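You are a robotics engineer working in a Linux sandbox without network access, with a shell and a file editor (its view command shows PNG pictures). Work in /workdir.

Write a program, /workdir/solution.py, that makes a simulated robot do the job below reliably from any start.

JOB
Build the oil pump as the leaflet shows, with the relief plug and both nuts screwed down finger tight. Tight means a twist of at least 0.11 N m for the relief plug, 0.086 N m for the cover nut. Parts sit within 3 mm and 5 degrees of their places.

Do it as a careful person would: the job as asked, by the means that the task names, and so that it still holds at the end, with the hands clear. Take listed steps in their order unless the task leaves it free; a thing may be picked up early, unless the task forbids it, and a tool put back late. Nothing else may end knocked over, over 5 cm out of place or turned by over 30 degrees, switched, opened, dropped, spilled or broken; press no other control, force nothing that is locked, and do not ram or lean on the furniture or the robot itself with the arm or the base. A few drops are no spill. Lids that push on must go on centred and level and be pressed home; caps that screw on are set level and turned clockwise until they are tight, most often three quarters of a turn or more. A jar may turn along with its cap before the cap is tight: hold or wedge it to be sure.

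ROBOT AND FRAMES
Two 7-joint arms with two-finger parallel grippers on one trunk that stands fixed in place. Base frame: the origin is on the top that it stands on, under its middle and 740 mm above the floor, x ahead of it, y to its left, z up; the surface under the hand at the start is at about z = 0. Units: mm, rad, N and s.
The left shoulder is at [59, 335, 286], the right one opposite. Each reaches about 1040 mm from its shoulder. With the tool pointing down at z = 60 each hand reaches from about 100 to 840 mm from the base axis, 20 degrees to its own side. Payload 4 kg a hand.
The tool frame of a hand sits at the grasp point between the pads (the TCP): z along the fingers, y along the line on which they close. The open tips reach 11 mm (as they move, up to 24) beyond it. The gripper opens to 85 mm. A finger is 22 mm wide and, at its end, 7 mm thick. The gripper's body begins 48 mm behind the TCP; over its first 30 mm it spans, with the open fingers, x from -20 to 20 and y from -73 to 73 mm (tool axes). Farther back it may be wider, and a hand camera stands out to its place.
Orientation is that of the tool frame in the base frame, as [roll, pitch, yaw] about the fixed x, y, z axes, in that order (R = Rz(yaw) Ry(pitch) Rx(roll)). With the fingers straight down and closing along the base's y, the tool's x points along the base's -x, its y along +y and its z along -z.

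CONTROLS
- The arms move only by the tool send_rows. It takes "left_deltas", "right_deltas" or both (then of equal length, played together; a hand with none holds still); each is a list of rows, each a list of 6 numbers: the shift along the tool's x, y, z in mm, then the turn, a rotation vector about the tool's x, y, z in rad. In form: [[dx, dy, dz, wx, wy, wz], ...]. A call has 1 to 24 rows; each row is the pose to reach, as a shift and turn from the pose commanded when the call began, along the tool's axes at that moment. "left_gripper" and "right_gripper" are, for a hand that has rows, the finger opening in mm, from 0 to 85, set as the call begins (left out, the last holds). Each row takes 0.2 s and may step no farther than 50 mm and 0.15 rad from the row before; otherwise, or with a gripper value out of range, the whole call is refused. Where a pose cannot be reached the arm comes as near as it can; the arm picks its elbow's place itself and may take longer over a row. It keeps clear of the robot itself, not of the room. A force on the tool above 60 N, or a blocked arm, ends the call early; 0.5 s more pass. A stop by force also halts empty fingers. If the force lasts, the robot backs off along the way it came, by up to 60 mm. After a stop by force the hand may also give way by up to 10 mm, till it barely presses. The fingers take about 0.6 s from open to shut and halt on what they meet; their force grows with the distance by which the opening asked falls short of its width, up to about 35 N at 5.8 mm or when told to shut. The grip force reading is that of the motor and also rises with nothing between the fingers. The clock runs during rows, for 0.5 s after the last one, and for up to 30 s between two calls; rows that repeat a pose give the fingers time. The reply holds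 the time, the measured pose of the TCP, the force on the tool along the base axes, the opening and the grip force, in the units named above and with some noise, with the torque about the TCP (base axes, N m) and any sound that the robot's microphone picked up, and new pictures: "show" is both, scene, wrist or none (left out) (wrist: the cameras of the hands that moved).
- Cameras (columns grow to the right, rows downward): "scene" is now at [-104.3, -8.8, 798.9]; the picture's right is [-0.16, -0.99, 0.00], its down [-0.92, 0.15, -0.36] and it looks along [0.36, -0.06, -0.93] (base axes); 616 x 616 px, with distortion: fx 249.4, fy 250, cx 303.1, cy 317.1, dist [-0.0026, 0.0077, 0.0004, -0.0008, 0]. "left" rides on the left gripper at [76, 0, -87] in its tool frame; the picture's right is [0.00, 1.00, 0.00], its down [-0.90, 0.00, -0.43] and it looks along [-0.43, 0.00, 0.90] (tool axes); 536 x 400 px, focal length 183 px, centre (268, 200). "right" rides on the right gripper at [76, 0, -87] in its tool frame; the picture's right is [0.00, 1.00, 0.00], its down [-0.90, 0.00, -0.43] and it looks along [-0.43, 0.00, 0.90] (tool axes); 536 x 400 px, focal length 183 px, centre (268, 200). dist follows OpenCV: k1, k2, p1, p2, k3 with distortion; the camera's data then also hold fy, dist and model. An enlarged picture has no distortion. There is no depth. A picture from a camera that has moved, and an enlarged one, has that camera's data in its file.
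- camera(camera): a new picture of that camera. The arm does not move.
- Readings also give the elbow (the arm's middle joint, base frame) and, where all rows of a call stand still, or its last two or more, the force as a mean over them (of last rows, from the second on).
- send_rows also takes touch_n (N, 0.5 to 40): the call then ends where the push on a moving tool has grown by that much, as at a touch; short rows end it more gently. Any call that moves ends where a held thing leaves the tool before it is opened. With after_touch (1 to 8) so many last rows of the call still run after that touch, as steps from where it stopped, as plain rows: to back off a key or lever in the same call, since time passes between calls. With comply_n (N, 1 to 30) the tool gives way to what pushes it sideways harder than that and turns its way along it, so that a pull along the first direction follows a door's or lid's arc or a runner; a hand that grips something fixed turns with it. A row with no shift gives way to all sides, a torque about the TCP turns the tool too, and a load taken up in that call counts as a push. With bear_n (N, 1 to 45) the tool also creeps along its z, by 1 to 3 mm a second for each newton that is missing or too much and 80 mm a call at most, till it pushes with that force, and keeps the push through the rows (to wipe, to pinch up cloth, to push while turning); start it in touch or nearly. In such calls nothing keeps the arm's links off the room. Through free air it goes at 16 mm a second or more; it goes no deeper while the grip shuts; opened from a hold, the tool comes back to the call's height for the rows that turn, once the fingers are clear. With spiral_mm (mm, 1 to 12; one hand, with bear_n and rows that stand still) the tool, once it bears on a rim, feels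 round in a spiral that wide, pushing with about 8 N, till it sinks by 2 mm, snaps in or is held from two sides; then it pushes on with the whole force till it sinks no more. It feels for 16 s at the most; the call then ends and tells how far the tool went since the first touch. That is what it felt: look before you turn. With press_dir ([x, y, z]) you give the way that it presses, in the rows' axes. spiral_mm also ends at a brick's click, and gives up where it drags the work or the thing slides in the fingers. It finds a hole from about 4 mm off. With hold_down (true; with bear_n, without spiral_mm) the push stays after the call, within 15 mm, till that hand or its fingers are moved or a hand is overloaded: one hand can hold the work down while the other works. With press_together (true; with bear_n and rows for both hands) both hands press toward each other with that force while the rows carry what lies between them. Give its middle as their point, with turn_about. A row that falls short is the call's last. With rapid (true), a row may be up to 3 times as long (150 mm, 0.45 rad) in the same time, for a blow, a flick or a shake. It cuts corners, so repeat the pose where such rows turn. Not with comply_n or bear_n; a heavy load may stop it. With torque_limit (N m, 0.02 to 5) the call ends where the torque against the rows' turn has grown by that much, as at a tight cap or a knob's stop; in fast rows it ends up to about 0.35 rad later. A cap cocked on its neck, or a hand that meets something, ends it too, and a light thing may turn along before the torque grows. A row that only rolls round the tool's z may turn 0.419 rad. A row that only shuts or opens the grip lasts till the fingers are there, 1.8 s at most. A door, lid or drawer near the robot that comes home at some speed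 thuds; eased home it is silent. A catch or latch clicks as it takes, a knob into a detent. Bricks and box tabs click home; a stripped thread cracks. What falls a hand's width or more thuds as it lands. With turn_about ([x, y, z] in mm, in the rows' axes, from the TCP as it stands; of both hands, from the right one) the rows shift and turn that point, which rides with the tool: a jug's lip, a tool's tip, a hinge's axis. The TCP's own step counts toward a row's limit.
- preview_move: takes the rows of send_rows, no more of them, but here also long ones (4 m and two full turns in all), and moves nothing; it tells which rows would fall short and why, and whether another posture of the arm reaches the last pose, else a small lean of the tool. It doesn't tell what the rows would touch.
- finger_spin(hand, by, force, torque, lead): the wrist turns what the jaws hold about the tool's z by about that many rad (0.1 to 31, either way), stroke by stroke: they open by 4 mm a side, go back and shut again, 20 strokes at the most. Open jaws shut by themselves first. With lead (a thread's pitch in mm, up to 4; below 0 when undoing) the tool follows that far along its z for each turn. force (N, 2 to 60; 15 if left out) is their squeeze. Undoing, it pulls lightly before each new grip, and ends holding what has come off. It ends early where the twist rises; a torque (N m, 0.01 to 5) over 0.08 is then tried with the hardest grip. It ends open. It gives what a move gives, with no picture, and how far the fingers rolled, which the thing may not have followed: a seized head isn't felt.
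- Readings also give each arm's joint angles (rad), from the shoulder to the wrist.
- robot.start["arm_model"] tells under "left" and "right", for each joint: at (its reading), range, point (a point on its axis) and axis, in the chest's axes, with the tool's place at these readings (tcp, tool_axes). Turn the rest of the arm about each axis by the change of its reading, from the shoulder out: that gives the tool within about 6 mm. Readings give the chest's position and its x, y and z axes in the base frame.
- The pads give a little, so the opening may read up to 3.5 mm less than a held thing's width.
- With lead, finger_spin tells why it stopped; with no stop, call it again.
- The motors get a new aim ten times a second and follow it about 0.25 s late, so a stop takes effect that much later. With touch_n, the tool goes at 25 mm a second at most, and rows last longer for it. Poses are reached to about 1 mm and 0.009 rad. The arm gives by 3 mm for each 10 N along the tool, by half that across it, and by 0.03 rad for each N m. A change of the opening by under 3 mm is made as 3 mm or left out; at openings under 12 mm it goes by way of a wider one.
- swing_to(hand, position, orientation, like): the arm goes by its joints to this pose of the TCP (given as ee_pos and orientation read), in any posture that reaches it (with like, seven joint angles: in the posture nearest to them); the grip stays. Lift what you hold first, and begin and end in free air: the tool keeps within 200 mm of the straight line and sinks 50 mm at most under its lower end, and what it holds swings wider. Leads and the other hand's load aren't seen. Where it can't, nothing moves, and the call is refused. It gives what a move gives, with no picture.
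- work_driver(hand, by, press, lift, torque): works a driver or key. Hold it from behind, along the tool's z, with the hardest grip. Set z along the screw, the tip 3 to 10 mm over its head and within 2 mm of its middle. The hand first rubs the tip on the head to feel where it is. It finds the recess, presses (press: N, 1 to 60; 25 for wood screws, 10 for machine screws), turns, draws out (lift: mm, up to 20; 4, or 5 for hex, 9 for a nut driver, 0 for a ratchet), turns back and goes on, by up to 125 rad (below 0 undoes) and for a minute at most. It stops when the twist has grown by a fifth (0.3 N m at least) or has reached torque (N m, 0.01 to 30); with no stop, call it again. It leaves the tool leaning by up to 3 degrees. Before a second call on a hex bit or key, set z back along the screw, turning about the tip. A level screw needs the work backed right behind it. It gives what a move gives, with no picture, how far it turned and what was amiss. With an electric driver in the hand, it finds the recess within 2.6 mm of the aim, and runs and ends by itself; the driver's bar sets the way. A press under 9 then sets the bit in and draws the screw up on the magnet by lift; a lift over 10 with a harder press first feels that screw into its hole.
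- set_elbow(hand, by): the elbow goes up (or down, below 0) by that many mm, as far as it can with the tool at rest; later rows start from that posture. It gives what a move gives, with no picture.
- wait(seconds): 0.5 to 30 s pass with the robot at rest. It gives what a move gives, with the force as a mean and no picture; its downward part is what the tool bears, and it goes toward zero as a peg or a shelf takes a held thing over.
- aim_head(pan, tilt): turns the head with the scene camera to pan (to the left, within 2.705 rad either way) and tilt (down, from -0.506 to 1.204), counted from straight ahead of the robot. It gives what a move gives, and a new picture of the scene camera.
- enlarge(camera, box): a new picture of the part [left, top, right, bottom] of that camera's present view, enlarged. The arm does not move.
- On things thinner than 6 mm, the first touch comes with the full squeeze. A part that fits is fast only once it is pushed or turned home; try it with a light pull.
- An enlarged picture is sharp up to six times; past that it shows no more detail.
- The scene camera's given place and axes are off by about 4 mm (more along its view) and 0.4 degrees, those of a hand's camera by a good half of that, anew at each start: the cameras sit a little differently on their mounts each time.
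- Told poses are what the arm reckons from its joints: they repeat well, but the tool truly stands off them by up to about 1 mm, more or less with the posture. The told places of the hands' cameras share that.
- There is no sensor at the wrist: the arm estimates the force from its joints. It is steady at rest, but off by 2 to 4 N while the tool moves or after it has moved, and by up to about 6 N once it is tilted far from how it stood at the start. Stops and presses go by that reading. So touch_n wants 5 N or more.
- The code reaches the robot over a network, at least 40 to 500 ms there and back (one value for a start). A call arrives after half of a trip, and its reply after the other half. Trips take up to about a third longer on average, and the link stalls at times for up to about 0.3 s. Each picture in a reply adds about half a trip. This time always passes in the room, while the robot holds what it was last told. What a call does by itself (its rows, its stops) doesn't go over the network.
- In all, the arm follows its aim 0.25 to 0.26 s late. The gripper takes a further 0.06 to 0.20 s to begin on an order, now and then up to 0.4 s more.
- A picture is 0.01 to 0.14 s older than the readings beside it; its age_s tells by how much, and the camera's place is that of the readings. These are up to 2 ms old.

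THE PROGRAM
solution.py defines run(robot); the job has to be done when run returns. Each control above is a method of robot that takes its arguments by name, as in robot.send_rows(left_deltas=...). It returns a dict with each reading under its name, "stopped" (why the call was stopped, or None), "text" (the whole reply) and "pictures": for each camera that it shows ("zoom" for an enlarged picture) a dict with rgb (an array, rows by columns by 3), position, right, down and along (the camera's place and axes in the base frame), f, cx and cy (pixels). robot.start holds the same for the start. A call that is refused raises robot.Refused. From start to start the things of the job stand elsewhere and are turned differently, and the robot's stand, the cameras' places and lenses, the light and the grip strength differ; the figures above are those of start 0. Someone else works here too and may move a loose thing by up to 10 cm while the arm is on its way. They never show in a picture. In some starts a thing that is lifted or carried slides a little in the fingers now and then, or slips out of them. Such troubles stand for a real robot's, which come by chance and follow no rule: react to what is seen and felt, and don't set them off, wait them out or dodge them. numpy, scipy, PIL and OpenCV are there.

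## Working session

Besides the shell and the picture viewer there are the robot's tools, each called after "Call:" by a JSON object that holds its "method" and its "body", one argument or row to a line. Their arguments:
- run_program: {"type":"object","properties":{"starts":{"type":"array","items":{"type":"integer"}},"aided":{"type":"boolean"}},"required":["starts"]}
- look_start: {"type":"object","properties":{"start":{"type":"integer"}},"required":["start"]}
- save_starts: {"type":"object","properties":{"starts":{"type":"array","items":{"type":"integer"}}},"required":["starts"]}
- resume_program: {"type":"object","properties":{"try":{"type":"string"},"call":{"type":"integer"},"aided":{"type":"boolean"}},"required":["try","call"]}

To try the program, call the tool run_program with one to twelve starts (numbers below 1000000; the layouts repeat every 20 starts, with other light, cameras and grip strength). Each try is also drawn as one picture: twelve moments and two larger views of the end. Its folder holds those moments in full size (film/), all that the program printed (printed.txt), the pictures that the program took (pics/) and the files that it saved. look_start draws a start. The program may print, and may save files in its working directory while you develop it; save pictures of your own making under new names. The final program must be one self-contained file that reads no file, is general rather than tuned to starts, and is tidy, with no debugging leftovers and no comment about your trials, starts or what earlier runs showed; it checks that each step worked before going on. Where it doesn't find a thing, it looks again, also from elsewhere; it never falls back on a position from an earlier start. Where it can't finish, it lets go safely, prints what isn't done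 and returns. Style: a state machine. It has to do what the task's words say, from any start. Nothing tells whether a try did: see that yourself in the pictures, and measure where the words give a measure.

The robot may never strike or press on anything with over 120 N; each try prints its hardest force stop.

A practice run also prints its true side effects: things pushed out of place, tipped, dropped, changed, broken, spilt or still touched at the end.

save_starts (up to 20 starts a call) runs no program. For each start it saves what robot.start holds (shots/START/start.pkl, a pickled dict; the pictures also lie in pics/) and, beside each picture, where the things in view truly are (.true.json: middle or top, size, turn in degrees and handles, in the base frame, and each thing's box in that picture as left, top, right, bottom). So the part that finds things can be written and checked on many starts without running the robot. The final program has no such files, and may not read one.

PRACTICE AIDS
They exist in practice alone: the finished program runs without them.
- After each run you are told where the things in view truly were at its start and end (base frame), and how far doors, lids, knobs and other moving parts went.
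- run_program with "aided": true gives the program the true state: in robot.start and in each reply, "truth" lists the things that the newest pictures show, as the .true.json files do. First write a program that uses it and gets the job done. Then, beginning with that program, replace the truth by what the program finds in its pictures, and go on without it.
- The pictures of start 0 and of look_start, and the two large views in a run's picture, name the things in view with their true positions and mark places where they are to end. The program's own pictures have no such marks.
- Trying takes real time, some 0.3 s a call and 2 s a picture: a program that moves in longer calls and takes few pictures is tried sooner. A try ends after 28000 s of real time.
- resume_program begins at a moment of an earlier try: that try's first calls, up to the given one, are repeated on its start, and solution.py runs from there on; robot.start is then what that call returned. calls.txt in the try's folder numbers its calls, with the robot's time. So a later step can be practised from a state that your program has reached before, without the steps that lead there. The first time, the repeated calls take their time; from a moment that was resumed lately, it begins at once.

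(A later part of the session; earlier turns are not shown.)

```bash
cd /workdir && cat src/30_view.py src/35_fit.py src/40_find.py
```

```text
# ----------------------------------------------------------------------------- pictures

def camera_pose(picture):
    u, _, v = np.linalg.svd(np.c_[picture["right"], picture["down"], picture["along"]])
    return pose(picture["position"], u @ v)


def disc(radius):
    size = 2 * max(int(round(radius)), 0) + 1
    return cv2.getStructuringElement(cv2.MORPH_ELLIPSE, (size, size))


def grown(mask, radius):
    """A mask grown by so many pixels, or shrunk if that is below 0."""
    change = cv2.dilate if radius > 0 else cv2.erode
    return change(mask.astype(np.uint8), disc(abs(radius))) > 0


class Camera:
    """What is known of a camera: the error of its told place, and the bench's colour as it sees it."""

    def __init__(self, robot, name):
        self.robot, self.name = robot, name
        self.lens = robot.start["pictures"][name]
        self.correction = np.eye(4)
        self.bench_tint = np.zeros(2)

    def learn_bench(self, view, points):
        """Takes the commonest tint at some points as the bench's."""
        tints = view.tint[view.index(view.project(points[view.shows(points)]))]
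        tints = tints[::len(tints) // 1000 + 1]
        likeness = np.exp(-0.5 * np.sum((tints[:, None] - tints) ** 2, axis=2) / 0.06 ** 2)
        self.bench_tint = np.average(tints, axis=0, weights=likeness[likeness.sum(1).argmax()])

    def enlarge(self, place, point, radius, in_front=()):
        """A view of a ball from the camera's present place, enlarged six times at the most."""
        local = apply(inverse(place), point)
        size = np.array(self.lens["rgb"].shape[1::-1])
        centre = local[:2] / local[2] * self.lens["f"] + [self.lens["cx"], self.lens["cy"]]
        share = 2 * radius * self.lens["f"] * np.linalg.norm(local) / local[2] ** 2 / size[1]
        half = size * np.clip(share, 1 / 6, 0.98) / 2
        centre = np.clip(centre, half, size - half)
        box = [int(v) for v in np.rint(np.r_[centre - half, centre + half])]
        return View(self.robot.enlarge(camera=self.name, box=box)["pictures"]["zoom"], self, in_front)


class View:
    """A picture without distortion. in_front are point sets whose hulls are the robot itself."""

    def __init__(self, picture, camera, in_front=()):
        self.picture, self.camera, self.told = picture, camera, camera_pose(picture)
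        self.rgb = np.ascontiguousarray(picture["rgb"])
        self.smooth = cv2.GaussianBlur(self.rgb.astype(np.float32), (0, 0), 0.9)
        self.f, self.centre = picture["f"], np.array([picture["cx"], picture["cy"]]) - 0.5
        self.size = np.array(self.rgb.shape[1::-1])
        self.clear = ~self.cover(in_front)
        self.clear[[0, 1, -2, -1]] = self.clear[:, [0, 1, -2, -1]] = False

    def of_mask(self, mask):
        """The same view with nothing in it but a mask."""
        view = View(dict(self.picture, rgb=np.dstack([mask * np.uint8(160)] * 3)), self.camera)
        view.clear = self.clear
        return view

    @property
    def pose(self):
        return self.told @ self.camera.correction

    @property
    def eye(self):
        return self.pose[:3, 3]

    def project(self, points):
        place = self.pose
        local = (np.asarray(points, float) - place[:3, 3]) @ place[:3, :3]
        return local[..., :2] / np.maximum(local[..., 2:], 1.0) * self.f + self.centre

    def pixel_size(self, point):
        return max(float((point - self.eye) @ self.pose[:3, 2]), 1.0) / self.f

    def ray(self, pixels):
        local = (np.asarray(pixels, float) - self.centre) / self.f
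        return unit(local @ self.pose[:3, :2].T + self.pose[:3, 2])

    def on_level(self, pixels, z):
        ray = self.ray(pixels)
        return self.eye + ray * (z - self.eye[2]) / np.minimum(ray[..., 2:], -1e-3)

    def index(self, pixels):
        """The rows and columns of pixels; those outside come to lie on the border."""
        cells = np.clip(np.rint(pixels), 0, self.size - 1).astype(int)
        return cells[..., 1], cells[..., 0]

    def shows(self, points):
        return self.clear[self.index(self.project(points))]

    def cover(self, pieces):
        """The mask of the hulls of some point sets."""
        mask = np.zeros(self.rgb.shape[:2], np.uint8)
        for points in pieces:
            points = points[(points - self.eye) @ self.pose[:3, 2] > 10]
            if len(points) > 2:
                hull = cv2.convexHull(np.rint(self.project(points) * 4).astype(np.int32))
                cv2.fillConvexPoly(mask, hull, 1, shift=2)
        return mask > 0

    @cached_property
    def tint(self):
        """The logarithms of red and of blue over green."""
        light = np.log(self.smooth + 8)
        return light[..., [0, 2]] - light[..., 1:2]

    @cached_property
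    def colours(self):
        """Masks of the colours that matter, judged against the bench's own."""
        red, blue = np.moveaxis(self.tint - self.camera.bench_tint, 2, 0)
        yellow, cool = -blue - 1.45 * red, (blue - red) / 2
        light = self.smooth.max(2) / np.percentile(self.smooth.max(2)[::4, ::4], 60)
        masks = {"red": (red > 0.33) & (blue > -0.25),
                 "blue": (cool > 0.35) & (light > 0.25),
                 "brass": ((yellow > 0.19) & (blue < -0.03) | (blue < -0.4)) & (red < 0.4) & (light > 0.3),
                 "dark": (light < 0.33) & (red < 0.33)}
        plain = ~np.any(list(masks.values()), axis=0)
        masks["grey"] = plain & (cool > 0.115)
        masks["bench"] = plain & ~masks["grey"]
        return {name: mask & self.clear for name, mask in masks.items()}

    @cached_property
    def edge_distances(self):
        """For each of eight directions, every pixel's distance from an edge that runs that way."""
        dx, dy = (cv2.Sobel(self.smooth, cv2.CV_32F, i, 1 - i) for i in (1, 0))
        edges = (cv2.Canny(dx.astype(np.int16), dy.astype(np.int16), 18, 40, L2gradient=True) > 0) & self.clear
        across = 0.5 * np.arctan2(2 * np.sum(dx * dy, axis=2), np.sum(dx * dx - dy * dy, axis=2))
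        return np.array([cv2.distanceTransform(
            (~(edges & (abs(wrap(across - k * np.pi / 8, np.pi)) < 0.36))).astype(np.uint8), cv2.DIST_L2, 3)
            for k in range(8)])

    def nearest_edges(self, pixels, normals, reach):
        """The way along each normal to the best edge within reach, in pixels, and that edge's weight."""
        steps = np.arange(-reach - 1, reach + 1.01, 0.5)
        grid = (pixels[:, None] + normals[:, None] * steps[:, None]).astype(np.float32)
        profile = cv2.remap(self.smooth, grid[..., 0], grid[..., 1], cv2.INTER_LINEAR, borderMode=cv2.BORDER_REPLICATE)
        slope, steps = np.linalg.norm(profile[:, 2:] - profile[:, :-2], axis=2), steps[1:-1]
        peak = (slope[:, 1:-1] >= slope[:, 2:]) & (slope[:, 1:-1] >= slope[:, :-2])
        merit = np.minimum(slope[:, 1:-1], 40) * peak * np.exp(-1.1 * (steps[1:-1] / reach) ** 2)
        best, each = merit.argmax(1) + 1, np.arange(len(pixels))
        before, top, after = (slope[each, best + k] for k in (-1, 0, 1))
        offset = steps[best] + 0.25 * (before - after) / np.minimum(before - 2 * top + after, -1e-3)
        found = merit.max(1) > 0
        return np.where(found, offset, 0.0), found * np.clip((top - 3) / 12, 0, 1)


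# ----------------------------------------------------------------------------- fitting shapes to edges

FREE = (6, 6, 6, 0.3, 0.3, 0.3)  # how far a pose may be off: along and about three axes
FLAT = (10, 10, 0.01, 1e-4, 1e-4, 0.2)
FIXED = (0.01, 0.01, 0.01, 1e-4, 1e-4, 1e-4)


def seen_edges(body, view, others):
    points, along = body.edges(view.eye, others)
    shown = view.shows(points)
    return points[shown], along[shown]


def edge_normals(view, points, along):
    pixels = view.project(points)
    return pixels, unit(view.project(points + 0.1 * along) - pixels) @ [[0, 1], [-1, 0]]


def edge_misses(view, points, along, reach):
    """For each edge point: the direction across the line of sight, how far along it the picture has the edge,
    and the weight of that."""
    pixels, normals = edge_normals(view, points, along)
    across = unit(np.cross(points - view.eye, along))
    gain = np.sum((view.project(points + 0.01 * across) - pixels) * normals, axis=1) / 0.01
    offset, weight = view.nearest_edges(pixels, normals, max(1.5, reach / view.pixel_size(points.mean(0))))
    return across, offset / np.where(abs(gain) > 1e-3, gain, 1.0), weight


def fit(body, views, reaches, doubt=FREE, others=(), frame=None, camera_doubt=None):
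    """The body moved so that its edges lie on those in the views, looked for within each reach in turn.

    doubt holds it near its first pose, in the axes of frame. With camera_doubt, the correction of the
    views' camera is adjusted as well.
    """
    frame = pose(body.middle) if frame is None else frame
    edges = [(view, *seen_edges(body, view, others)) for view in views]
    edges = [entry for entry in edges if len(entry[1]) > 8]
    camera = views[0].camera
    stiffness = 1 / np.r_[doubt, camera_doubt or FIXED] ** 2
    state = np.zeros(12)
    if camera_doubt:
        state[6:] = np.r_[camera.correction[:3, 3], rotvec(camera.correction[:3, :3])]
    motion = np.eye(4)
    for reach in reaches if edges else ():
        rows, misses, weights = [], [], []
        for view, points, along in edges:
            points, along = apply(motion, points), along @ motion[:3, :3].T
            across, miss, weight = edge_misses(view, points, along, reach)
            axes, lens = frame[:3, :3], view.pose[:3, :3] * bool(camera_doubt)
            rows.append(np.c_[across @ axes, np.cross(points - apply(motion, frame[:3, 3]), across) @ axes,
                              -across @ lens, -np.cross(points - view.eye, across) @ lens])
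            misses.append(miss)
            weights.append(weight * 0.2 * body.shape.gap / (0.1 + 0.25 * view.pixel_size(body.middle)) ** 2)
        rows, misses, weights = map(np.concatenate, (rows, misses, weights))
        step = np.zeros(12)
        for _ in range(5):
            weighed = rows.T * weights / (1 + ((misses - rows @ step) / (0.3 * reach)) ** 2)
            step = np.linalg.solve(weighed @ rows + np.diag(stiffness), weighed @ misses - stiffness * state)
        state += step
        motion = frame @ pose(state[:3], rot(state[3:6])) @ inverse(frame)
        if camera_doubt:
            camera.correction = pose(state[6:9], rot(state[9:]))
    return body.at(motion @ body.pose)


def support(body, views, others=()):
    """The share of its visible edges that the views confirm."""
    hits = [np.zeros(10)]
    for view in views:
        points, along = seen_edges(body, view, others)
        if len(points):
            size = view.pixel_size(body.middle)
            _, miss, weight = edge_misses(view, points, along, 2.5 * size + 0.3)
            hits.append(weight * np.exp(-0.5 * (miss / (0.2 + 0.8 * size)) ** 2))
    return float(np.concatenate(hits).mean())


def lattice(half, step):
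    """Offsets on a grid about the origin."""
    axes = [np.arange(-(h // step), h // step + 1) * step for h in half]
    return np.stack(np.meshgrid(*axes, indexing="ij"), -1).reshape(-1, 3)


def standing(shape, rotation, middle):
    return Body(shape, pose(middle - rotation @ shape.middle, rotation))


def search(shape, rotations, middle, offsets, views, slack, others=(), keep=4):
    """The likeliest bodies among some rotations and offsets from a middle, judged by nearby edges."""
    nearness = [np.exp(-0.5 * (view.edge_distances * view.pixel_size(middle) / slack) ** 2) for view in views]
    found = []
    for rotation in rotations:
        body, total, count = standing(shape, rotation, middle), np.zeros(len(offsets)), 10
        for view, near in zip(views, nearness):
            points, along = body.edges(view.eye, others)
            some = slice(None, None, len(points) // 70 + 1)
            points, along = points[some], along[some]
            normals = edge_normals(view, points, along)[1]
            direction = np.rint(np.arctan2(normals[:, 1], normals[:, 0]) * 8 / np.pi).astype(int) % 8
            total += near[(direction, *view.index(view.project(points + offsets[:, None])))].sum(1)
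            count += len(points)
        found.append((total.max() / count, body.at(shifted(body.pose, offsets[total.argmax()]))))
    return [body for _, body in sorted(found, key=lambda entry: -entry[0])[:keep]]


def yaws(count, period=TURN):
    return [rot(UP * period * k / count) for k in range(count)]


# ----------------------------------------------------------------------------- finding the big things

def blobs(view, mask, level_z, least, most):
    """The regions of a mask whose hulls cover least to most mm2 at a level, as (middle, area, mask)."""
    count, labels, stats, _ = cv2.connectedComponentsWithStats(mask.astype(np.uint8))
    for k in range(1, count):
        if stats[k, cv2.CC_STAT_AREA] < 8:
            continue
        region = labels == k
        corners = view.on_level(cv2.convexHull(cv2.findNonZero(region.astype(np.uint8)))[:, 0], level_z)
        moments = cv2.moments(corners[:, :2].astype(np.float32))
        if least <= moments["m00"] <= most:
            middle = np.array([moments["m10"] / moments["m00"], moments["m01"] / moments["m00"], level_z])
            yield middle, moments["m00"], region


def best_fit(bodies, views, reaches, doubt, others=()):
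    """The best supported of some bodies after fitting each, as (support, body)."""
    fitted = [fit(fit(body, views, reaches[:2], doubt, others), views, reaches[1:], doubt, others) for body in bodies]
    return max(((support(body, views, others), body) for body in fitted), key=lambda entry: entry[0], default=(0, None))


def find_pump(view):
    """The pump, by its blue plate."""
    blue = grown(grown(view.colours["blue"], 4), -4)
    guesses = []
    for middle, _, _ in blobs(view, blue, PLATE_TOP, 8000, 45000):
        if 0 < middle[0] < 800 and abs(middle[1]) < 800:
            guesses += search(PUMP, yaws(60), np.r_[middle[:2], PUMP.middle[2]], lattice((36, 36, 0), 4), [view], 3.5)
    return best_fit(guesses, [view], (8, 5, 4, 3), FLAT)


def find_leaflet(view, pump):
    """The leaflet, which faces the pump, by its outline against the bench."""
    bench = grown(grown(view.colours["bench"], -3), 3)
    outline = view.of_mask(bench)
    outline.clear = view.clear & view.cover([apply(pump.pose, rectangle(700, 480) @ np.eye(2, 3))])
    facing = [pump.pose[:3, :3] @ rot(UP * turn) @ LEAFLET_UP for turn in np.arange(-1.0, 1.01, 0.05)]
    guesses = []
    for block in lattice((480, 480, 0), 240):
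        middle = np.r_[pump.middle[:2], LEAFLET.middle[1]] + block
        if middle[0] > 0:
            guesses += search(LEAFLET, facing, middle, lattice((120, 120, 0), 12), [outline], 7.0, keep=2)
    papery = [body for body in guesses if spread(body.middle, pump.middle) > 150
              and np.mean(view.colours["grey"][view.cover(body.pieces())]) > 0.8]
    return best_fit(papery, [outline], (16, 10, 6, 4), (20, 20, 0.01, 1e-4, 1e-4, 0.2))


def find_holders(views, near, others):
    """The red holders within reach of a point."""
    holders = []
    spots = [(area, middle) for view in views
             for middle, area, _ in blobs(view, view.colours["red"], 10.0, 4000, 26000) if spread(middle, near) < 480]
    for _, middle in sorted(spots, key=lambda spot: -spot[0]):
        if any(spread(middle, holder.middle) < 90 for holder in holders):
            continue
        view = max(views, key=lambda view: view.shows(middle + lattice((100, 100, 0), 20)).sum())
        guesses = [guess for shape in (RELIEF_HOLDER, GEAR_HOLDER)
                   for guess in search(shape, yaws(90), np.r_[middle[:2], shape.middle[2]], lattice((48, 48, 0), 4),
                                       [view], 3.0, others, keep=4)]
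        quality, holder = best_fit(guesses, [view], (6, 4, 2, 1.5), FLAT, others)
        if quality > 0.3:
            holders.append(holder)
    return holders
```

```bash
cd /workdir && cat src/45_gripper.py src/48_bench.py src/50_hand.py dev/c2.py dev/off.py dev/build.sh
```

```text
# ----------------------------------------------------------------------------- the gripper's shape

PAD_HALF, PAD_LENGTH = 11.0, 37.5
UPPER_ARM, FOREARM, WRIST_BACK = 420.8, 314.4, 310.0


def tip_reach(opening):
    """How far the finger tips reach beyond the TCP at an opening."""
    return np.sqrt(57.5 ** 2 - (opening / 2 - 5.7) ** 2) - 33.0


def box_skin(spans, step):
    axes = [np.linspace(a, b, int(abs(b - a) / step) + 2) for a, b in spans]
    grid = np.stack(np.meshgrid(*axes, indexing="ij"), -1)
    skin = np.ones(grid.shape[:3], bool)
    skin[1:-1, 1:-1, 1:-1] = False
    return grid[skin]


def tube_skin(a, b, radius, step):
    side = unit(np.cross(b - a, [0.31, 0.93, 0.17]))
    ring = regular(int(TURN * radius / step) + 4) @ [side, np.cross(unit(b - a), side)] * radius
    return (np.linspace(a, b, int(np.linalg.norm(b - a) / step) + 2)[:, None] + ring).reshape(-1, 3)


@lru_cache(maxsize=None)
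def gripper_pieces(opening):
    """The convex pieces of a hand in its tool frame, each as points on its skin and the gap that they need."""
    half, tip = opening / 2, tip_reach(opening)
    finger = [(PAD_HALF, (0, 7), (-PAD_LENGTH, 0), 2.5, 0.0), (9, (7, 13), (-PAD_LENGTH, -4.5), 3.5, 0.0),
              (19, (0, 14), (-58, -38), 6, 1.0), (14, (13, 21), (-45, -30), 6, 1.0), (14, (14, 32), (-60, -41), 6, 1.0)]
    pieces = [(box_skin([(-x, x), side * (half + np.array(y)), tip + np.array(z)], step), gap)
              for side in (-1, 1) for x, y, z, step, gap in finger]
    return pieces + [(box_skin([(-20, 20), (-66, 66), (-78, min(tip - 57, -40))], 10), 3.0),
                     (box_skin([(40, 95), (-25, 25), (-113, -75)], 12), 5.0),
                     (box_skin([(-60, -37), (-25, 25), (-115, -75)], 12), 5.0),
                     (tube_skin(-75 * UP, -125 * UP, 41, 12), 5.0),
                     (tube_skin(-125 * UP, -185 * UP, 58, 20), 8.0),
                     (tube_skin(-185 * UP, -360 * UP, 50, 25), 10.0)]


@lru_cache(maxsize=None)
def gripper_skin(opening):
    pieces = gripper_pieces(opening)
    return np.concatenate([p for p, _ in pieces]), np.concatenate([np.full(len(p), gap) for p, gap in pieces])


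# ----------------------------------------------------------------------------- what is on the bench

TALLEST = 245.0  # no unknown thing on the bench is taken to be taller than this
CELL = 5.0
COLUMN = Shape([cylinder(50, 0, 340)], gap=20.0)
POST = Shape([cylinder(53, 0, 25), Prism(rectangle(38, 26), [(0, 1), (330, 1)])], gap=20.0)


class Bench:
    """The things that have been found, and a map of where the bare bench has been seen."""

    def __init__(self, shoulders):
        self.robot = [Body(POST, np.eye(4))] + [Body(COLUMN, pose(s * [1, 1, 0])) for s in shoulders]
        self.pump = self.leaflet = None
        self.holders, self.parts = [], []
        self.cells = (lattice((700, 1000, 0), CELL) + [400, 0, 0]).reshape(281, 401, 3)
        self.bare = np.zeros(self.cells.shape[:2], bool)
        self.unknown = ~self.bare

    def things(self, without=None):
        return [body for body in (self.pump, self.leaflet, *self.holders, *self.parts) if body and body is not without]

    def index(self, points):
        cells = np.clip(np.rint((points - self.cells[0, 0])[..., :2] / CELL), 0, np.array(self.bare.shape) - 1)
        return cells[..., 0].astype(int), cells[..., 1].astype(int)

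    def take_in(self, view):
        """Updates the maps from a view. Unknown are big patches that are neither bare nor a known thing."""
        pixels = view.index(view.project(self.cells))
        shown = view.clear[pixels]
        self.bare[shown] = view.colours["bench"][pixels][shown]
        low = [piece for body in self.things(self.leaflet) for piece in body.pieces()]
        if self.leaflet:
            low.append(self.leaflet.pieces()[0] * [1, 1, 0])
        self.unknown &= ~(self.bare | grown(view.cover(low)[pixels] & shown, 3))
        _, labels, stats, _ = cv2.connectedComponentsWithStats(grown(grown(self.unknown, -3), 3).astype(np.uint8))
        self.unknown &= (labels > 0) & (stats[labels, cv2.CC_STAT_AREA] * CELL ** 2 > 11000)

    def room(self, points, gaps=0.0, without=None, far=25.0):
        """The least free distance between some points and anything known, as far as it is under far."""
        gaps = np.broadcast_to(gaps, len(points))
        least = min(far, (points[:, 2] - gaps).min())
        for body in self.things(without) + self.robot:
            extra = 5.0 if body is self.leaflet or body in self.robot else 0.0
            near = np.sum((points - body.middle) ** 2, axis=1) < (body.shape.radius + far + 15) ** 2
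            if near.any():
                least = min(least, (body.distance(points[near], far + 15) - gaps[near]).min() - extra)
        return float(least)

    def risk(self, points):
        """The share of some points that lie where an unknown thing may stand."""
        return float(np.mean(self.unknown[self.index(points)] & (points[:, 2] < TALLEST)))


# ----------------------------------------------------------------------------- arms

SPAN = (256.0, 708.0)  # the distances from shoulder to wrist that the elbow allows
OVER_PARTS = 108.0  # the height at which an empty hand passes over any part


class Trouble(Exception):
    """Something did not go as planned."""


def downward(yaw):
    """The tool's axes with the fingers down and the camera on the side that yaw points to."""
    return np.c_[level(yaw), -level(yaw + np.pi / 2), -UP]


def between(A, B, count, extra_roll=0.0):
    """Poses from A to B, without A: a straight line, the shortest lean and a roll about the tool's z."""
    lean = swing(A[:3, 2], B[:3, 2])
    roll = heading((rot(lean) @ A[:3, :3]).T @ B[:3, 0]) + extra_roll
    return [pose(A[:3, 3] + s * (B[:3, 3] - A[:3, 3]), rot(s * lean) @ A[:3, :3] @ rot(UP * s * roll))
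            for s in np.arange(1, count + 1) / count]


def apart(A, B):
    """How long the way between two poses is, with a radian counted as 150 mm."""
    turn = np.arccos(np.clip((np.sum(A[:3, :3] * B[:3, :3]) - 1) / 2, -1, 1))
    return float(np.linalg.norm(A[:3, 3] - B[:3, 3]) + 150 * turn)


class Hand:
    """One arm with its gripper and camera. It keeps track of the pose that it was last told."""

    def __init__(self, robot, side):
        self.robot, self.side = robot, side
        self.outward = 1 if side == "left" else -1
        self.read(robot.start)
        self.aim, self.opening = self.at, 85.0
        self.camera = Camera(robot, side)
        self.mount = inverse(self.at) @ camera_pose(self.camera.lens)
        self.calibrated = False
        self.load = None  # what it holds, as a body in the tool's frame
        model = robot.start["arm_model"][side]
        self.shoulder = np.array(robot.start["chest position"]) + model["point"][1]
        self.roll_sign = np.sign(np.array(model["axis"][6]) @ self.at[:3, 2])
        self.roll_zero = self.joints[6] + self.roll_sign * heading(np.array(model["axis"][5]) @ self.at[:3, :3])
        self.parking = pose([220, self.outward * 560, 430], downward(-self.outward * 0.9))

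    def read(self, reply):
        self.reply = reply
        self.at = pose(reply[f"{self.side}_ee_pos"],
                       Rotation.from_euler("xyz", reply[f"{self.side}_orientation"]).as_matrix())
        self.width = reply[f"{self.side}_width"]
        self.force = np.array(reply[f"{self.side}_ft_force"])
        self.joints = np.array(reply[f"{self.side}_joint angles"])
        self.elbow = np.array(reply[f"{self.side}_elbow"])

    def posture(self, T):
        """With the elbow up: the distance from shoulder to wrist, and the wrist's swivel, bend and roll."""
        wrist = T[:3, 3] - WRIST_BACK * T[:3, 2]
        span = np.linalg.norm(wrist - self.shoulder)
        line = (wrist - self.shoulder) / span
        along = (span ** 2 + UPPER_ARM ** 2 - FOREARM ** 2) / (2 * span)
        rise = np.sqrt(max(UPPER_ARM ** 2 - along ** 2, 1.0))
        forearm = (span - along) * line - rise * unit(UP - line * line[2])
        hinge = cross(forearm, T[:3, 2])
        roll = wrap(self.roll_zero - self.roll_sign * heading(hinge @ T[:3, :3]))
        return span, angle_between(hinge, cross(UP, line)), angle_between(forearm, T[:3, 2]), roll

    def strain(self, T, any_roll=False):
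        """0 for an easy pose, 1 at the limit of the arm's reach or of a joint."""
        span, swivel, bend, roll = self.posture(T)
        aside = spread(T[:3, 3] - WRIST_BACK * T[:3, 2], self.shoulder)
        return max(0.0, 1 - (span - SPAN[0]) / 60, 1 - (SPAN[1] - span) / 60, 1 - (aside - 130) / 60,
                   1 - (2.0 - swivel) / 0.6, 1 - (bend - 0.16) / 0.2, 1 - (1.97 - bend) / 0.2,
                   0.0 if any_roll else 1 - (2.92 - abs(roll)) / 0.3)

    def skin(self, T, opening=None):
        """Points on the hand and its load at a pose, with the gaps that they need."""
        points, gaps = gripper_skin(round(self.opening if opening is None else opening))
        if self.load:
            held = apply(self.load.pose, self.load.shape.points[::3])
            points, gaps = np.concatenate([points, held]), np.r_[gaps, np.zeros(len(held))]
        return apply(T, points), gaps

    def outline(self):
        """The convex pieces of the whole arm, where it is now."""
        wrist = self.at[:3, 3] - WRIST_BACK * self.at[:3, 2]
        joints = [self.shoulder * [1, 1, 0], self.shoulder, self.elbow, wrist]
        return ([tube_skin(a - 30 * unit(b - a), b + 30 * unit(b - a), 54, 30) for a, b in zip(joints, joints[1:])]
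                + [apply(self.at, points) for points, _ in gripper_pieces(round(self.width))])

    def path(self, A, B, stride=45.0):
        """The poses of the rows from A to B, rolling the way round that the wrist allows."""
        rolls = np.unwrap([self.posture(T)[3] for T in [A] + between(A, B, 4)])
        if A is self.aim:
            rolls += TURN * np.round((self.joints[6] - rolls[0]) / TURN)
        extra = -self.roll_sign * TURN * np.round(rolls[-1] / TURN) if abs(rolls[-1]) > np.pi else 0.0
        turn = 20 * np.linalg.norm(rotvec(A[:3, :3].T @ between(A, B, 20, extra)[0][:3, :3]))
        return between(A, B, int(max(np.linalg.norm(B[:3, 3] - A[:3, 3]) / stride, turn / 0.135)) + 1, extra)

    def rows(self, poses):
        rows, turn = [], np.zeros(3)
        for step in inverse(self.aim) @ np.array(poses):
            short = rotvec(step[:3, :3])
            turn = min((short, short - TURN * unit(short)), key=lambda v: np.linalg.norm(v - turn))
            rows.append([float(v) for v in np.r_[step[:3, 3], turn]])
        return rows

    def send(self, poses, opening=None, **options):
        """One call. Returns why it ended early, or None."""
        options[f"{self.side}_deltas"] = self.rows(poses)
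        if opening is not None:
            options[f"{self.side}_gripper"] = self.opening = float(np.clip(opening, 0, 85))
        self.read(self.robot.send_rows(**options))
        ended = self.reply["stopped"] or next((key for key in self.reply if "out of reach" in key), None)
        self.aim = self.at if ended or "bear_n" in options else poses[-1]
        return ended

    def follow(self, poses, opening=None, rest=0, **options):
        poses = list(poses) + [poses[-1]] * rest
        size = int(np.ceil(len(poses) / np.ceil(len(poses) / 22)))
        for first in range(0, len(poses), size):
            ended = self.send(poses[first:first + size], opening, **options)
            if ended:
                return ended
        return None

    def move(self, T, stride=45.0, **options):
        return self.follow(self.path(self.aim, T, stride), **options)

    def set_fingers(self, opening):
        return self.send([self.aim], opening)

    def reaches(self, poses):
        """Whether the arm can go through these poses from where it is."""
        some = [poses[int(k)] for k in np.linspace(0, len(poses) - 1, min(len(poses), 24))]
        return "fall short" not in self.robot.preview_move(**{f"{self.side}_deltas": self.rows(some)})["text"]

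    def swing_to(self, T):
        """Goes to a pose by the joints, ending with the elbow up."""
        wrist = T[:3, 3] - WRIST_BACK * T[:3, 2]
        _, _, bend, roll = self.posture(T)
        like = [-self.outward * heading(wrist - self.shoulder), -0.1, 0.0, 1.5, 0.0, float(bend), float(roll)]
        angles = Rotation.from_matrix(T[:3, :3]).as_euler("xyz").tolist()
        self.read(self.robot.swing_to(hand=self.side, position=T[:3, 3].tolist(), orientation=angles, like=like))
        self.aim = self.at

    def look(self, point, radius):
        return self.camera.enlarge(self.at @ self.mount, point, radius, self.outline())


# ----------------------------------------------------------------------------- ways through the air

def routes(hand, bench, goal, opening, margin=12.0):
    """Ways to a pose, the shortest first: up, across (maybe by way of an easy pose), and down."""
    start = hand.aim
    opening = hand.opening if opening is None else max(opening, hand.opening)
    ends = [hand.skin(T, opening) for T in (start, goal)]
    strain = max(1.0, hand.strain(start) + 0.05)
    floor = 0.0 if hand.load else min(OVER_PARTS, max(points[:, 2].min() for points, _ in ends) - 1)
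    stride = 32.0 if hand.load else 45.0
    legs = {}

    def leg(A, B, upright):
        """The poses of one straight leg and its risk; no poses if it can't be used."""
        if (id(A), id(B)) not in legs:
            poses, risk = [] if A is B else hand.path(A, B, stride), 0.0
            if any(hand.strain(T) > strain for T in poses):
                poses = None
            for T in [] if upright or not poses else between(A, poses[0], 1) + [
                    P for a, b in zip(poses, poses[1:]) for P in between(a, b, 2)] + [A]:
                points, gaps = hand.skin(T, opening)
                risk = max(risk, bench.risk(points))
                if points[:, 2].min() < floor or bench.room(points, gaps) < margin:
                    poses = None
                    break
            legs[id(A), id(B)] = poses, risk
        return legs[id(A), id(B)]

    rises, falls = ([T] + [shifted(T, UP * z) for z in (25, 50, 80, 120, 180, 250, 330)] for T in (start, goal))
    toward = heading(bench.pump.middle - hand.shoulder)
    hubs = [None] + [pose(hand.shoulder * [1, 1, 0] + 420 * level(toward + turn) + UP * z, downward(toward + turn))
                     for z in (170, 270, 370) for turn in (0, hand.outward * 0.7, hand.outward * 1.5)]
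    ways = [[start, a] + [hub] * (hub is not None) + [b, goal] for a in rises for b in falls for hub in hubs]
    ways.sort(key=lambda way: sum(map(apart, way, way[1:])))
    for allowed in (max(bench.risk(points) for points, _ in ends), 1.0):
        for way in ways:
            poses = []
            for k in (0, len(way) - 2, *range(1, len(way) - 2)):
                part, risk = leg(way[k], way[k + 1], k in (0, len(way) - 2))
                if part is None or risk > allowed:
                    break
                poses.append((k, part + part[-1:]))
            else:
                yield [T for _, part in sorted(poses, key=lambda entry: entry[0]) for T in part] or [goal]


def travel(hand, bench, goal, opening=None, then=()):
    """Takes a hand to a pose. False if there is no way there, or on through the poses of then."""
    for poses in itertools.islice(routes(hand, bench, goal, opening), 0, 12, 5):
        if hand.reaches(poses + list(then)):
            ended = hand.follow(poses, opening, rest=2)
            if ended:
                raise Trouble(f"the {hand.side} hand was stopped on its way: {ended}")
            return True
    return False


def viewpoints(hand, bench, point, earlier=(), distance=135.0, without=None):
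    """Poses from which a hand's camera sees a point well and from another side than earlier, the best first."""
    ball = point + lattice((8, 8, 8), 8) + UP * max(0.0, 9 - point[2])
    leans = [np.zeros(3)] + [size * level(k * TURN / 6) for size in (0.35, 0.7) for k in range(6)]
    sides = [unit(view.eye - point) for view in earlier]
    options = []
    for lean, yaw, ahead, farther in itertools.product(leans, np.arange(12) * TURN / 12, (-45, 0, 50), (0, 60, 150)):
        axes = rot(lean) @ downward(yaw)
        T = pose(point - axes @ [ahead, 0, distance + farther], axes)
        side = unit(apply(T, hand.mount[:3, 3]) - point)
        sameness = sum(max(0.0, 0.65 - angle_between(side, other)) for other in sides)
        cost = (5 * sameness + 1.5 * abs(np.arccos(side[2]) - 0.45) + 1.2 * np.linalg.norm(lean) + farther / 150
                + apart(hand.aim, T) / 900)
        options.append((cost, T))
    good = []
    for cost, T in sorted(options, key=lambda option: option[0]):
        while good and good[0][0] <= cost:
            yield good.pop(0)
        strain = hand.strain(T)
        if strain < 1:
            points, gaps = hand.skin(T, 85)
            if points[:, 2].min() > OVER_PARTS and bench.room(points, gaps) > 14:
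                eye = apply(T, hand.mount[:3, 3])
                hidden = np.any([body.hides(ball, eye) for body in bench.things(without) + bench.robot], axis=0)
                good.append((cost + 0.5 * strain + 4 * hidden.mean() + 12 * bench.risk(points), T))
                good.sort(key=lambda option: option[0])
    yield from good


_re=Hand.reaches
def _reaches(self,poses):
    some = [poses[int(k)] for k in np.linspace(0, len(poses) - 1, min(len(poses), 24))]
    t=self.robot.preview_move(**{f"{self.side}_deltas": self.rows(some)})["text"]
    if 'fall short' in t: print('PREVIEW',t[:400])
    return 'fall short' not in t
Hand.reaches=_reaches
import pickle,time
def run(robot):
    np.set_printoptions(precision=2,suppress=True,linewidth=200)
    H=[Hand(robot,s) for s in('left','right')]; bench=Bench([h.shoulder for h in H]); out={'parts':[],'cal':{}}
    tr={}
    def note(r):
        for t in r.get('truth',[]): tr[(t['name'],tuple(t['centre']))]=t
    note(robot.start)
    for h in H: h.move(pose([*h.at[:2,3],400],h.aim[:3,:3]))
    for h in sorted(H,key=lambda h:-abs(h.at[1,3])): h.swing_to(h.parking)
    scene=Camera(robot,'scene'); r=robot.aim_head(pan=0.0,tilt=1.1); note(r); place=camera_pose(r['pictures']['scene'])
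    me=lambda:[p for h in H for p in h.outline()]+[p for b in bench.robot for p in b.pieces()]
    wide=scene.enlarge(place,np.array([330,0,0.]),800,me()); scene.learn_bench(wide,lattice((150,500,0),10)+[270,0,0])
    bench.pump=find_pump(wide)[1]; bench.leaflet=find_leaflet(wide,bench.pump)[1]
    tiles=[scene.enlarge(place,apply(bench.pump.pose,[x,y,0]),225,me()) for x in(-320,20,360) for y in(-100,220)]
    bench.holders=find_holders(tiles,bench.pump.middle,[bench.pump,bench.leaflet]); bench.take_in(wide)
    pack=lambda v:(v.picture,np.packbits(v.clear),v.camera.name)
    out.update(wide=pack(wide),tiles=[pack(t) for t in tiles],unknown=bench.unknown.copy())
    cur=[None]
    def use(h):
        if cur[0] is h: return
        if cur[0]: print('park',travel(cur[0],bench,cur[0].parking))
        cur[0]=h
        if not h.calibrated:
            r=robot.camera(camera=h.side); note(r); print('mount',(inverse(h.at)@camera_pose(r['pictures'][h.side]))[:3,3],h.mount[:3,3])
            vs=views(h,apply(bench.pump.pose,[0,10,45]),90,4,110)
            h.camera.learn_bench(View(r['pictures'][h.side],h.camera,h.outline()),bench.cells[grown(bench.bare,-4)&(np.linalg.norm(bench.cells-bench.pump.middle,axis=2)<400)])
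            p=fit(bench.pump,vs,(10,6,4),FLAT); p=fit(p,vs,(4,3,2,1),FLAT,camera_doubt=(3,3,3,.006,.006,.006)); p=fit(p,vs,(1,.6,.5),FLAT,camera_doubt=(3,3,3,.006,.006,.006))
            print(h.side,'cal',h.camera.correction[:3,3],np.degrees(rotvec(h.camera.correction[:3,:3])),p.pose[:3,3],np.degrees(heading(p.pose[:3,0])),support(p,vs),[ (fit(p,[v],(1,.5),(3,3,3,1e-4,1e-4,.02)).pose-p.pose)[:3,3] for v in vs],h.camera.bench_tint,scene.bench_tint)
            bench.pump=p; h.calibrated=True; out['cal'][h.side]=dict(views=[pack(v) for v in vs],corr=h.camera.correction,tint=h.camera.bench_tint,pump=p.pose,park=r['pictures'][h.side],mount=h.mount)
    def views(h,P,rad,n,dist=135):
        vs=[]
        for k in range(n):
            t0=time.time()
            for cost,T in itertools.islice(viewpoints(h,bench,P,vs,dist,bench.pump if n==4 else None),6):
                if travel(h,bench,T): break
                print('  no way',cost,T[:3,3],np.array(h.posture(T)))
            else: continue
            vs.append(h.look(P,rad)); vs[-1].picture['tool']=h.at; m=inverse(h.at)@vs[-1].told; print('   mount',m[:3,3],np.degrees(rotvec(h.mount[:3,:3].T@m[:3,:3]))); print(f'  view {h.side} cost {cost:.1f}',T[:3,3]-P,np.array(h.posture(T)),h.joints[[2,4,5,6]],f'{time.time()-t0:.1f}s',h.reply['clock'])
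        return vs
    done=set()
    for rep in range(2):
        parts=[t for t in tr.values() if t['name'].split()[-1] in('gear','plunger','spring','plug','nut','cover') and tuple(t['centre']) not in done]
        for t in sorted(parts,key=lambda t:t['centre'][1]):
            P=np.array(t['centre'],float); done.add(tuple(t['centre']))
            h=min(H,key=lambda h:next(viewpoints(h,bench,P),(99,))[0]+(0 if h is cur[0] else 1)); use(h)
            print(t['name'],P); vs=views(h,P+[3,-3,0],dict(cover=100,gear=65).get(t['name'].split()[-1],45),3)
            out['parts'].append((t,[pack(v) for v in vs]))
            note(robot.camera(camera=h.side))
    out.update(truth=list(tr.values()),pump=bench.pump.pose,leaf=bench.leaflet.pose,holders=[(b.shape is GEAR_HOLDER,b.pose) for b in bench.holders],scene_tint=scene.bench_tint)
    pickle.dump(out,open('close.pkl','wb'))
"""offline helpers"""
import pickle,glob,time,types,sys
for f in sorted(glob.glob('src/*.py')): exec(compile(open(f).read(),f,'exec'))
def cam(lens=None):
    c=Camera.__new__(Camera); c.correction=np.eye(4); c.bench_tint=np.zeros(2); c.lens=lens; return c
def draw(view,bodies,k=1,others=(),crop=None):
    im=cv2.resize(view.rgb[...,::-1].copy(),None,fx=k,fy=k,interpolation=cv2.INTER_CUBIC)
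    for b in bodies:
        for u in (view.project(b.edges(view.eye,others)[0])+.5)*k-.5:
            if abs(u).max()<1e4: cv2.circle(im,(int(u[0]*8),int(u[1]*8)),6,(255,0,255),-1,cv2.LINE_AA,3)
    if crop is not None:
        u=(view.project(crop[0])+.5)*k; r=int(crop[1]/view.pixel_size(crop[0])*k); im=cv2.resize(cv2.getRectSubPix(im,(2*r,2*r),tuple(map(float,u))),(crop[2],crop[2]),interpolation=cv2.INTER_AREA)
    return im
PAL={'red':(0,0,255),'blue':(255,80,0),'brass':(0,255,255),'dark':(128,0,128),'grey':(200,200,200),'bench':(40,70,100)}
def classes(view):
    im=np.zeros_like(view.rgb)
    for n,m in view.colours.items():
        if n in PAL: im[m]=PAL[n]
    return im
def sheet(ims,cols,name='dev/v.png',w=None):
    if w: ims=[cv2.resize(i,(w,int(w*i.shape[0]/i.shape[1])),interpolation=cv2.INTER_AREA) for i in ims]
    H=max(i.shape[0] for i in ims);W=max(i.shape[1] for i in ims)
    ims=[np.pad(i,((0,H-i.shape[0]),(0,W-i.shape[1]),(0,0))) for i in ims]; ims+=[ims[0]*0]*(-len(ims)%cols)
    cv2.imwrite(name,np.vstack([np.hstack(ims[i:i+cols]) for i in range(0,len(ims),cols)]))
def label(im,t,y=14): return cv2.putText(np.ascontiguousarray(im),str(t),(3,y),0,.5,(255,255,255),1,cv2.LINE_AA)
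def survey(s):
    d=pickle.load(open(f'data/survey{s}.pkl','rb')); c=cam(d['scene']); w=View(d['wide'],c)
    c.learn_bench(w,lattice((150,500,0),10)+[270,0,0])
    return d,c,w,[View(t,c) for t in d['tiles']]
#!/bin/bash
# build.sh [extra files]: all of src plus extras
cd /workdir; cat src/*.py "$@" > solution.py
```

View /workdir/start0/pics/000_scene.png

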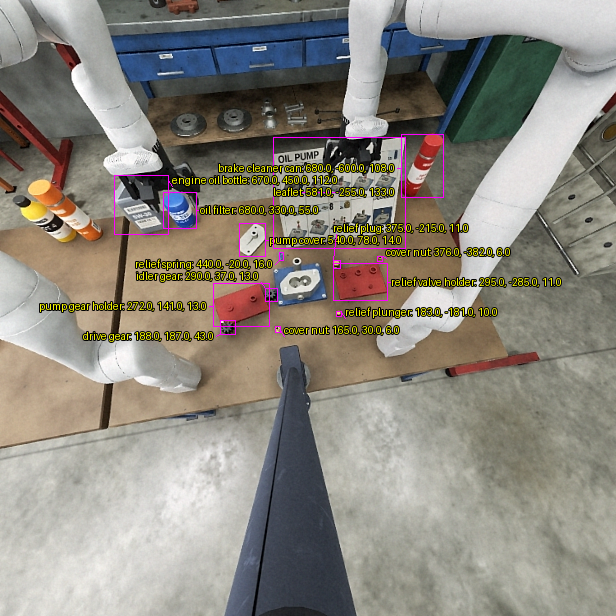

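```bash
cd /workdir && cat runs/018_start9/printed.txt | cut -c1-260 | head -90; cat start0/pics/000_right.json; ls start0 start0/pics
```

```text
mount [ 76.69  -1.28 -85.7 ] [ 76.77   1.12 -86.14]
   mount [ 76.3   -1.03 -86.35] [0.06 0.03 0.03]
  view right cost 1.1 [  0.   0. 110.] [611.16   0.     1.17  -0.26] [-2.07 -0.83  1.42  0.29] 4.4s 39.1
   mount [ 74.03   0.07 -86.12] [ 0.07  0.15 -0.03]
  view right cost 0.5 [  0.   0. 110.] [611.16   0.     1.17  -2.36] [-1.96 -0.92  1.47 -1.76] 4.0s 44.7
   mount [ 75.52   1.45 -85.9 ] [ 0.07 -0.02 -0.03]
  view right cost 0.5 [-38.97 -22.5  110.  ] [581.73   0.     1.1    2.3 ] [-2.67 -0.34  1.15  2.6 ] 7.1s 55.0
   mount [ 75.01   0.69 -85.72] [ 0.07  0.13 -0.01]
  view right cost 1.5 [  0.   -79.99  87.9 ] [430.     0.31   0.42  -2.5 ] [-1.98 -1.23  0.98 -1.7 ] 8.5s 66.3
right cal [-4.09 -1.7   0.96] [-0.38  0.89  0.13] [199.18 231.61   0.01] -89.78953182958232 0.6936012471364817 [array([-0.  ,  0.01,  0.  ]), array([ 0.14, -0.19, -2.27]), array([ 0.12, -0.2 , -0.2 ]), array([0., 0., 0.])] [ 0.22 -0.35] [ 0.3  -0.42]
cover nut [284. -79.   6.]
   mount [ 74.33   0.64 -85.95] [ 0.09  0.06 -0.  ]
  view right cost 0.5 [  0. -45. 135.] [346.03   0.     0.69  -2.32] [-1.73 -0.76  1.01 -1.37] 3.1s 70.3
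   mount [ 75.04  -1.44 -85.93] [0.02 0.08 0.04]
  view right cost 0.4 [ 45.   0. 135.] [403.05   0.     0.76  -0.76] [-2.22 -0.53  0.9  -0.15] 3.8s 75.1
   mount [ 76.66  -0.65 -85.97] [0.02 0.03 0.05]
  view right cost 0.4 [  0.  45. 135.] [406.25   0.     0.77   0.64] [-2.62 -0.28  0.8   1.01] 3.5s 79.9
relief spring [315. 120.  16.]
   mount [ 76.76  -0.85 -86.17] [0.04 0.05 0.03]
  view right cost 0.3 [  0.  45. 135.] [583.88   0.     1.1    0.47] [-2.64 -0.37  1.15  0.79] 2.5s 84.0
   mount [ 76.72   1.09 -85.77] [ 0.    0.06 -0.01]
  view right cost 0.4 [-45.   0. 135.] [526.78   0.     0.98   2.  ] [-2.64 -0.34  1.03  2.35] 3.6s 88.8
   mount [ 74.57   0.54 -86.05] [ 0.03  0.04 -0.  ]
  view right cost 0.4 [  0. -45. 135.] [509.69   0.     0.95  -2.58] [-1.62 -1.06  1.51 -1.68] 6.8s 99.1
relief plug [266. 176.  23.]
   mount [ 74.41  -0.21 -85.6 ] [ 0.05  0.11 -0.02]
  view right cost 0.2 [ 22.5  -38.97 135.  ] [551.1    0.     1.05  -2.17] [-1.72 -1.03  1.51 -1.38] 2.6s 103.0
   mount [ 75.76   1.67 -85.95] [0.09 0.02 0.  ]
  view right cost 0.4 [-38.97 -22.5  135.  ] [543.34   0.     1.03   2.42] [-2.69 -0.3   1.07  2.72] 7.5s 113.3
   mount [ 76.98  -0.16 -85.55] [ 0.02  0.05 -0.01]
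  view right cost 0.4 [-22.5   38.97 135.  ] [603.54   0.     1.16   0.85] [-2.36 -0.59  1.29  1.29] 3.9s 118.2
cover nut [100. 199.   8.]
   mount [ 76.97   0.87 -86.2 ] [ 0.04  0.02 -0.04]
  view right cost 0.4 [  0.   0. 135.] [556.85   0.     1.03   1.12] [-2.4  -0.54  1.14  1.58] 4.2s 124.5
   mount [ 74.9   -1.36 -86.  ] [ 0.01  0.05 -0.02]
  view right cost 0.6 [ 45.   0. 135.] [561.79   0.     1.04  -1.41] [-2.28 -0.64  1.21 -0.89] 5.4s 132.2
   mount [ 74.85   0.41 -85.49] [ 0.07  0.18 -0.01]
  view right cost 0.7 [-25.    -5.62 141.66] [445.89   0.03   0.45  -2.56] [-2.18 -0.97  0.74 -1.7 ] 3.0s 136.5
drive gear [334. 230.  43.]
   mount [ 74.04  -0.21 -85.95] [ 0.06  0.07 -0.01]
  view right cost 0.5 [ 22.5  -38.97 135.  ] [632.76   0.     1.27  -2.1 ] [-2.19 -0.72  1.45 -1.64] 3.2s 140.9
   mount [ 75.62   1.45 -85.79] [0.07 0.02 0.03]
  view right cost 0.4 [-38.97 -22.5  135.  ] [620.73   0.     1.24   2.5 ] [-2.68 -0.35  1.28  2.78] 7.5s 151.3
   mount [ 76.91  -0.82 -85.97] [-0.03  0.07 -0.06]
  view right cost 0.6 [  0.   0. 135.] [655.58   0.     1.34   0.45] [-2.27 -0.69  1.49  0.85] 3.8s 156.9
idler gear [380. 400.  13.]
   mount [ 77.26  -0.1  -86.17] [ 0.02  0.   -0.04]
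  view right cost 0.9 [-15.09 -66.45 126.82] [662.88   0.27   1.02   0.74] [-2.29 -0.61  1.09  1.21] 2.9s 161.0
   mount [ 74.94  -0.52 -85.7 ] [0.   0.04 0.02]
  view right cost 1.1 [  0.   -46.29 126.82] [676.04   0.2    1.02  -0.99] [-2.21 -1.09  1.27 -0.64] 4.0s 166.8
   mount [ 74.83   1.19 -85.44] [0.06 0.06 0.04]
  view right cost 1.5 [  0.   -88.56 111.38] [636.94   0.23   0.87  -2.48] [-2.1  -1.22  1.25 -2.02] 3.9s 172.1
park True
mount [ 75.11   0.53 -87.3 ] [ 75.9    0.64 -87.  ]
   mount [ 74.79  -0.55 -87.25] [ 0.04  0.11 -0.05]
  view left cost 0.9 [ 22.5  -38.97 170.  ] [326.42   0.     0.96   0.35] [-1.17 -0.35  1.05  0.94] 3.3s 185.4
   mount [ 75.76  -0.62 -87.43] [-0.01  0.03 -0.  ]
  view left cost 0.9 [ 38.97  22.5  110.  ] [271.22   0.     0.69  -0.93] [-1.27 -0.69  1.05  0.2 ] 3.6s 190.2
   mount [ 76.2    0.53 -86.81] [ 0.02 -0.05 -0.03]
  view left cost 1.0 [-38.97 -16.58 111.05] [298.66   0.18   0.96   2.41] [-2.28  0.06  0.93  2.74] 7.1s 200.0
   mount [ 75.13   0.19 -86.71] [0.05 0.07 0.03]
  view left cost 1.4 [-22.5  -74.33  89.97] [340.84   0.17   0.93   0.81] [-1.95 -0.33  0.98  1.57] 4.2s 204.8
left cal [ 0.47 -3.77  4.64] [-0.08 -0.06 -0.03] [200.02 230.65   0.01] -90.44331866501032 0.5921858726593945 [array([-0.1 , -0.22, -0.03]), array([ 0.02, -0.02,  0.05]), array([ 0.18,  0.18, -0.26]), array([0., 0., 0.])] [ 0.24 -0.37] [ 0.3  -0.42]
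pump cover [351. 531.  14.]
   mount [ 74.89   0.48 -87.38] [0.02 0.03 0.01]
  view left cost 0.5 [-22.5  -38.97 135.  ] [355.8    0.     0.73   2.61] [-2.3  -0.33  0.79  3.05] 3.8s 209.9
   mount [ 75.16  -0.43 -87.25] [0.01 0.04 0.04]
  view left cost 0.4 [ 38.97 -22.5  135.  ] [410.98   0.     0.79   1.  ] [-1.94 -0.7   1.04  1.78] 3.5s 214.7
   mount [ 76.08  -0.27 -87.35] [0.02 0.05 0.02]
  view left cost 0.4 [ 22.5   38.97 135.  ] [427.76   0.     0.82  -0.41] [-1.64 -0.94  1.32  0.58] 3.8s 219.6
relief plunger [76. 44. 10.]
PREVIEW left hand would fall short: row 11, 12, 13, 14 (row 11: the arm would meet the robot's body; short by 7.0 mm and 0.0 rad; another posture of the arm reaches the last pose)
PREVIEW left hand would fall short: row 15, 16, 17 (row 15: the arm would meet the robot's body; short by 41.0 mm and 0.017 rad; another posture of the arm reaches the last pose)
PREVIEW left hand would fall short: row 15, 16, 17, 18, 19, 20 (row 15: the arm would meet the robot's body; short by 35.0 mm and 0.017 rad; another posture of the arm reaches the last pose)
  no way 1.361204926630936 [141.59  56.83 136.82] [399.75   0.22   1.    -1.99]
PREVIEW left hand would fall short: row 13, 14 (row 13: the arm would meet the robot's body; short by 35.0 mm and 0.035 rad; another posture of the arm reaches the last pose)
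PREVIEW left hand would fall short: row 16, 17 (row 16: the arm would meet the robot's body; short by 35.0 mm and 0.035 rad; another posture of the arm reaches the last pose)
PREVIEW left hand would fall short: row 16, 17, 18, 19, 20 (row 16: the arm would meet the robot's body; short by 42.0 mm and 0.052 rad; another posture of the arm reaches the last pose)
  no way 1.4981563605725818 [119.09  64.15 136.82] [300.22   0.58   0.67  -2.06]
   mount [ 76.03  -0.19 -87.56] [-0.04  0.03  0.01]
  view left cost 1.6 [ 40.09  23.15 126.82] [300.22   0.58   0.67  -1.54] [-1.57 -1.    1.37 -0.79] 7.8s 228.9
   mount [ 75.36   0.34 -87.5 ] [ 0.12 -0.    0.02]
  view left cost 1.2 [ 40.09  23.15 126.82] [300.22   0.58   0.67   1.08] [-1.08  0.08  0.55  0.36] 7.5s 238.7
   mount [ 75.07  -0.34 -87.53] [-0.03 -0.02  0.  ]
  view left cost 1.8 [-108.79   62.81  149.14] [315.19   0.68   1.02  -2.69] [-2.56  0.54  0.87 -2.4 ] 7.2s 247.7
{"position": [412.6, -240.2, 377.2], "right": [0.0027, 1.0, 0.0001], "down": [0.9025, -0.0025, 0.4308], "along": [0.4308, -0.001, -0.9025], "f": 183.0, "cx": 268.0, "cy": 200.0, "age_s": 0.079}start0:
pics

start0/pics:
000_left.json
000_left.png
000_right.json
000_right.png
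000_scene.json
000_scene.png
```

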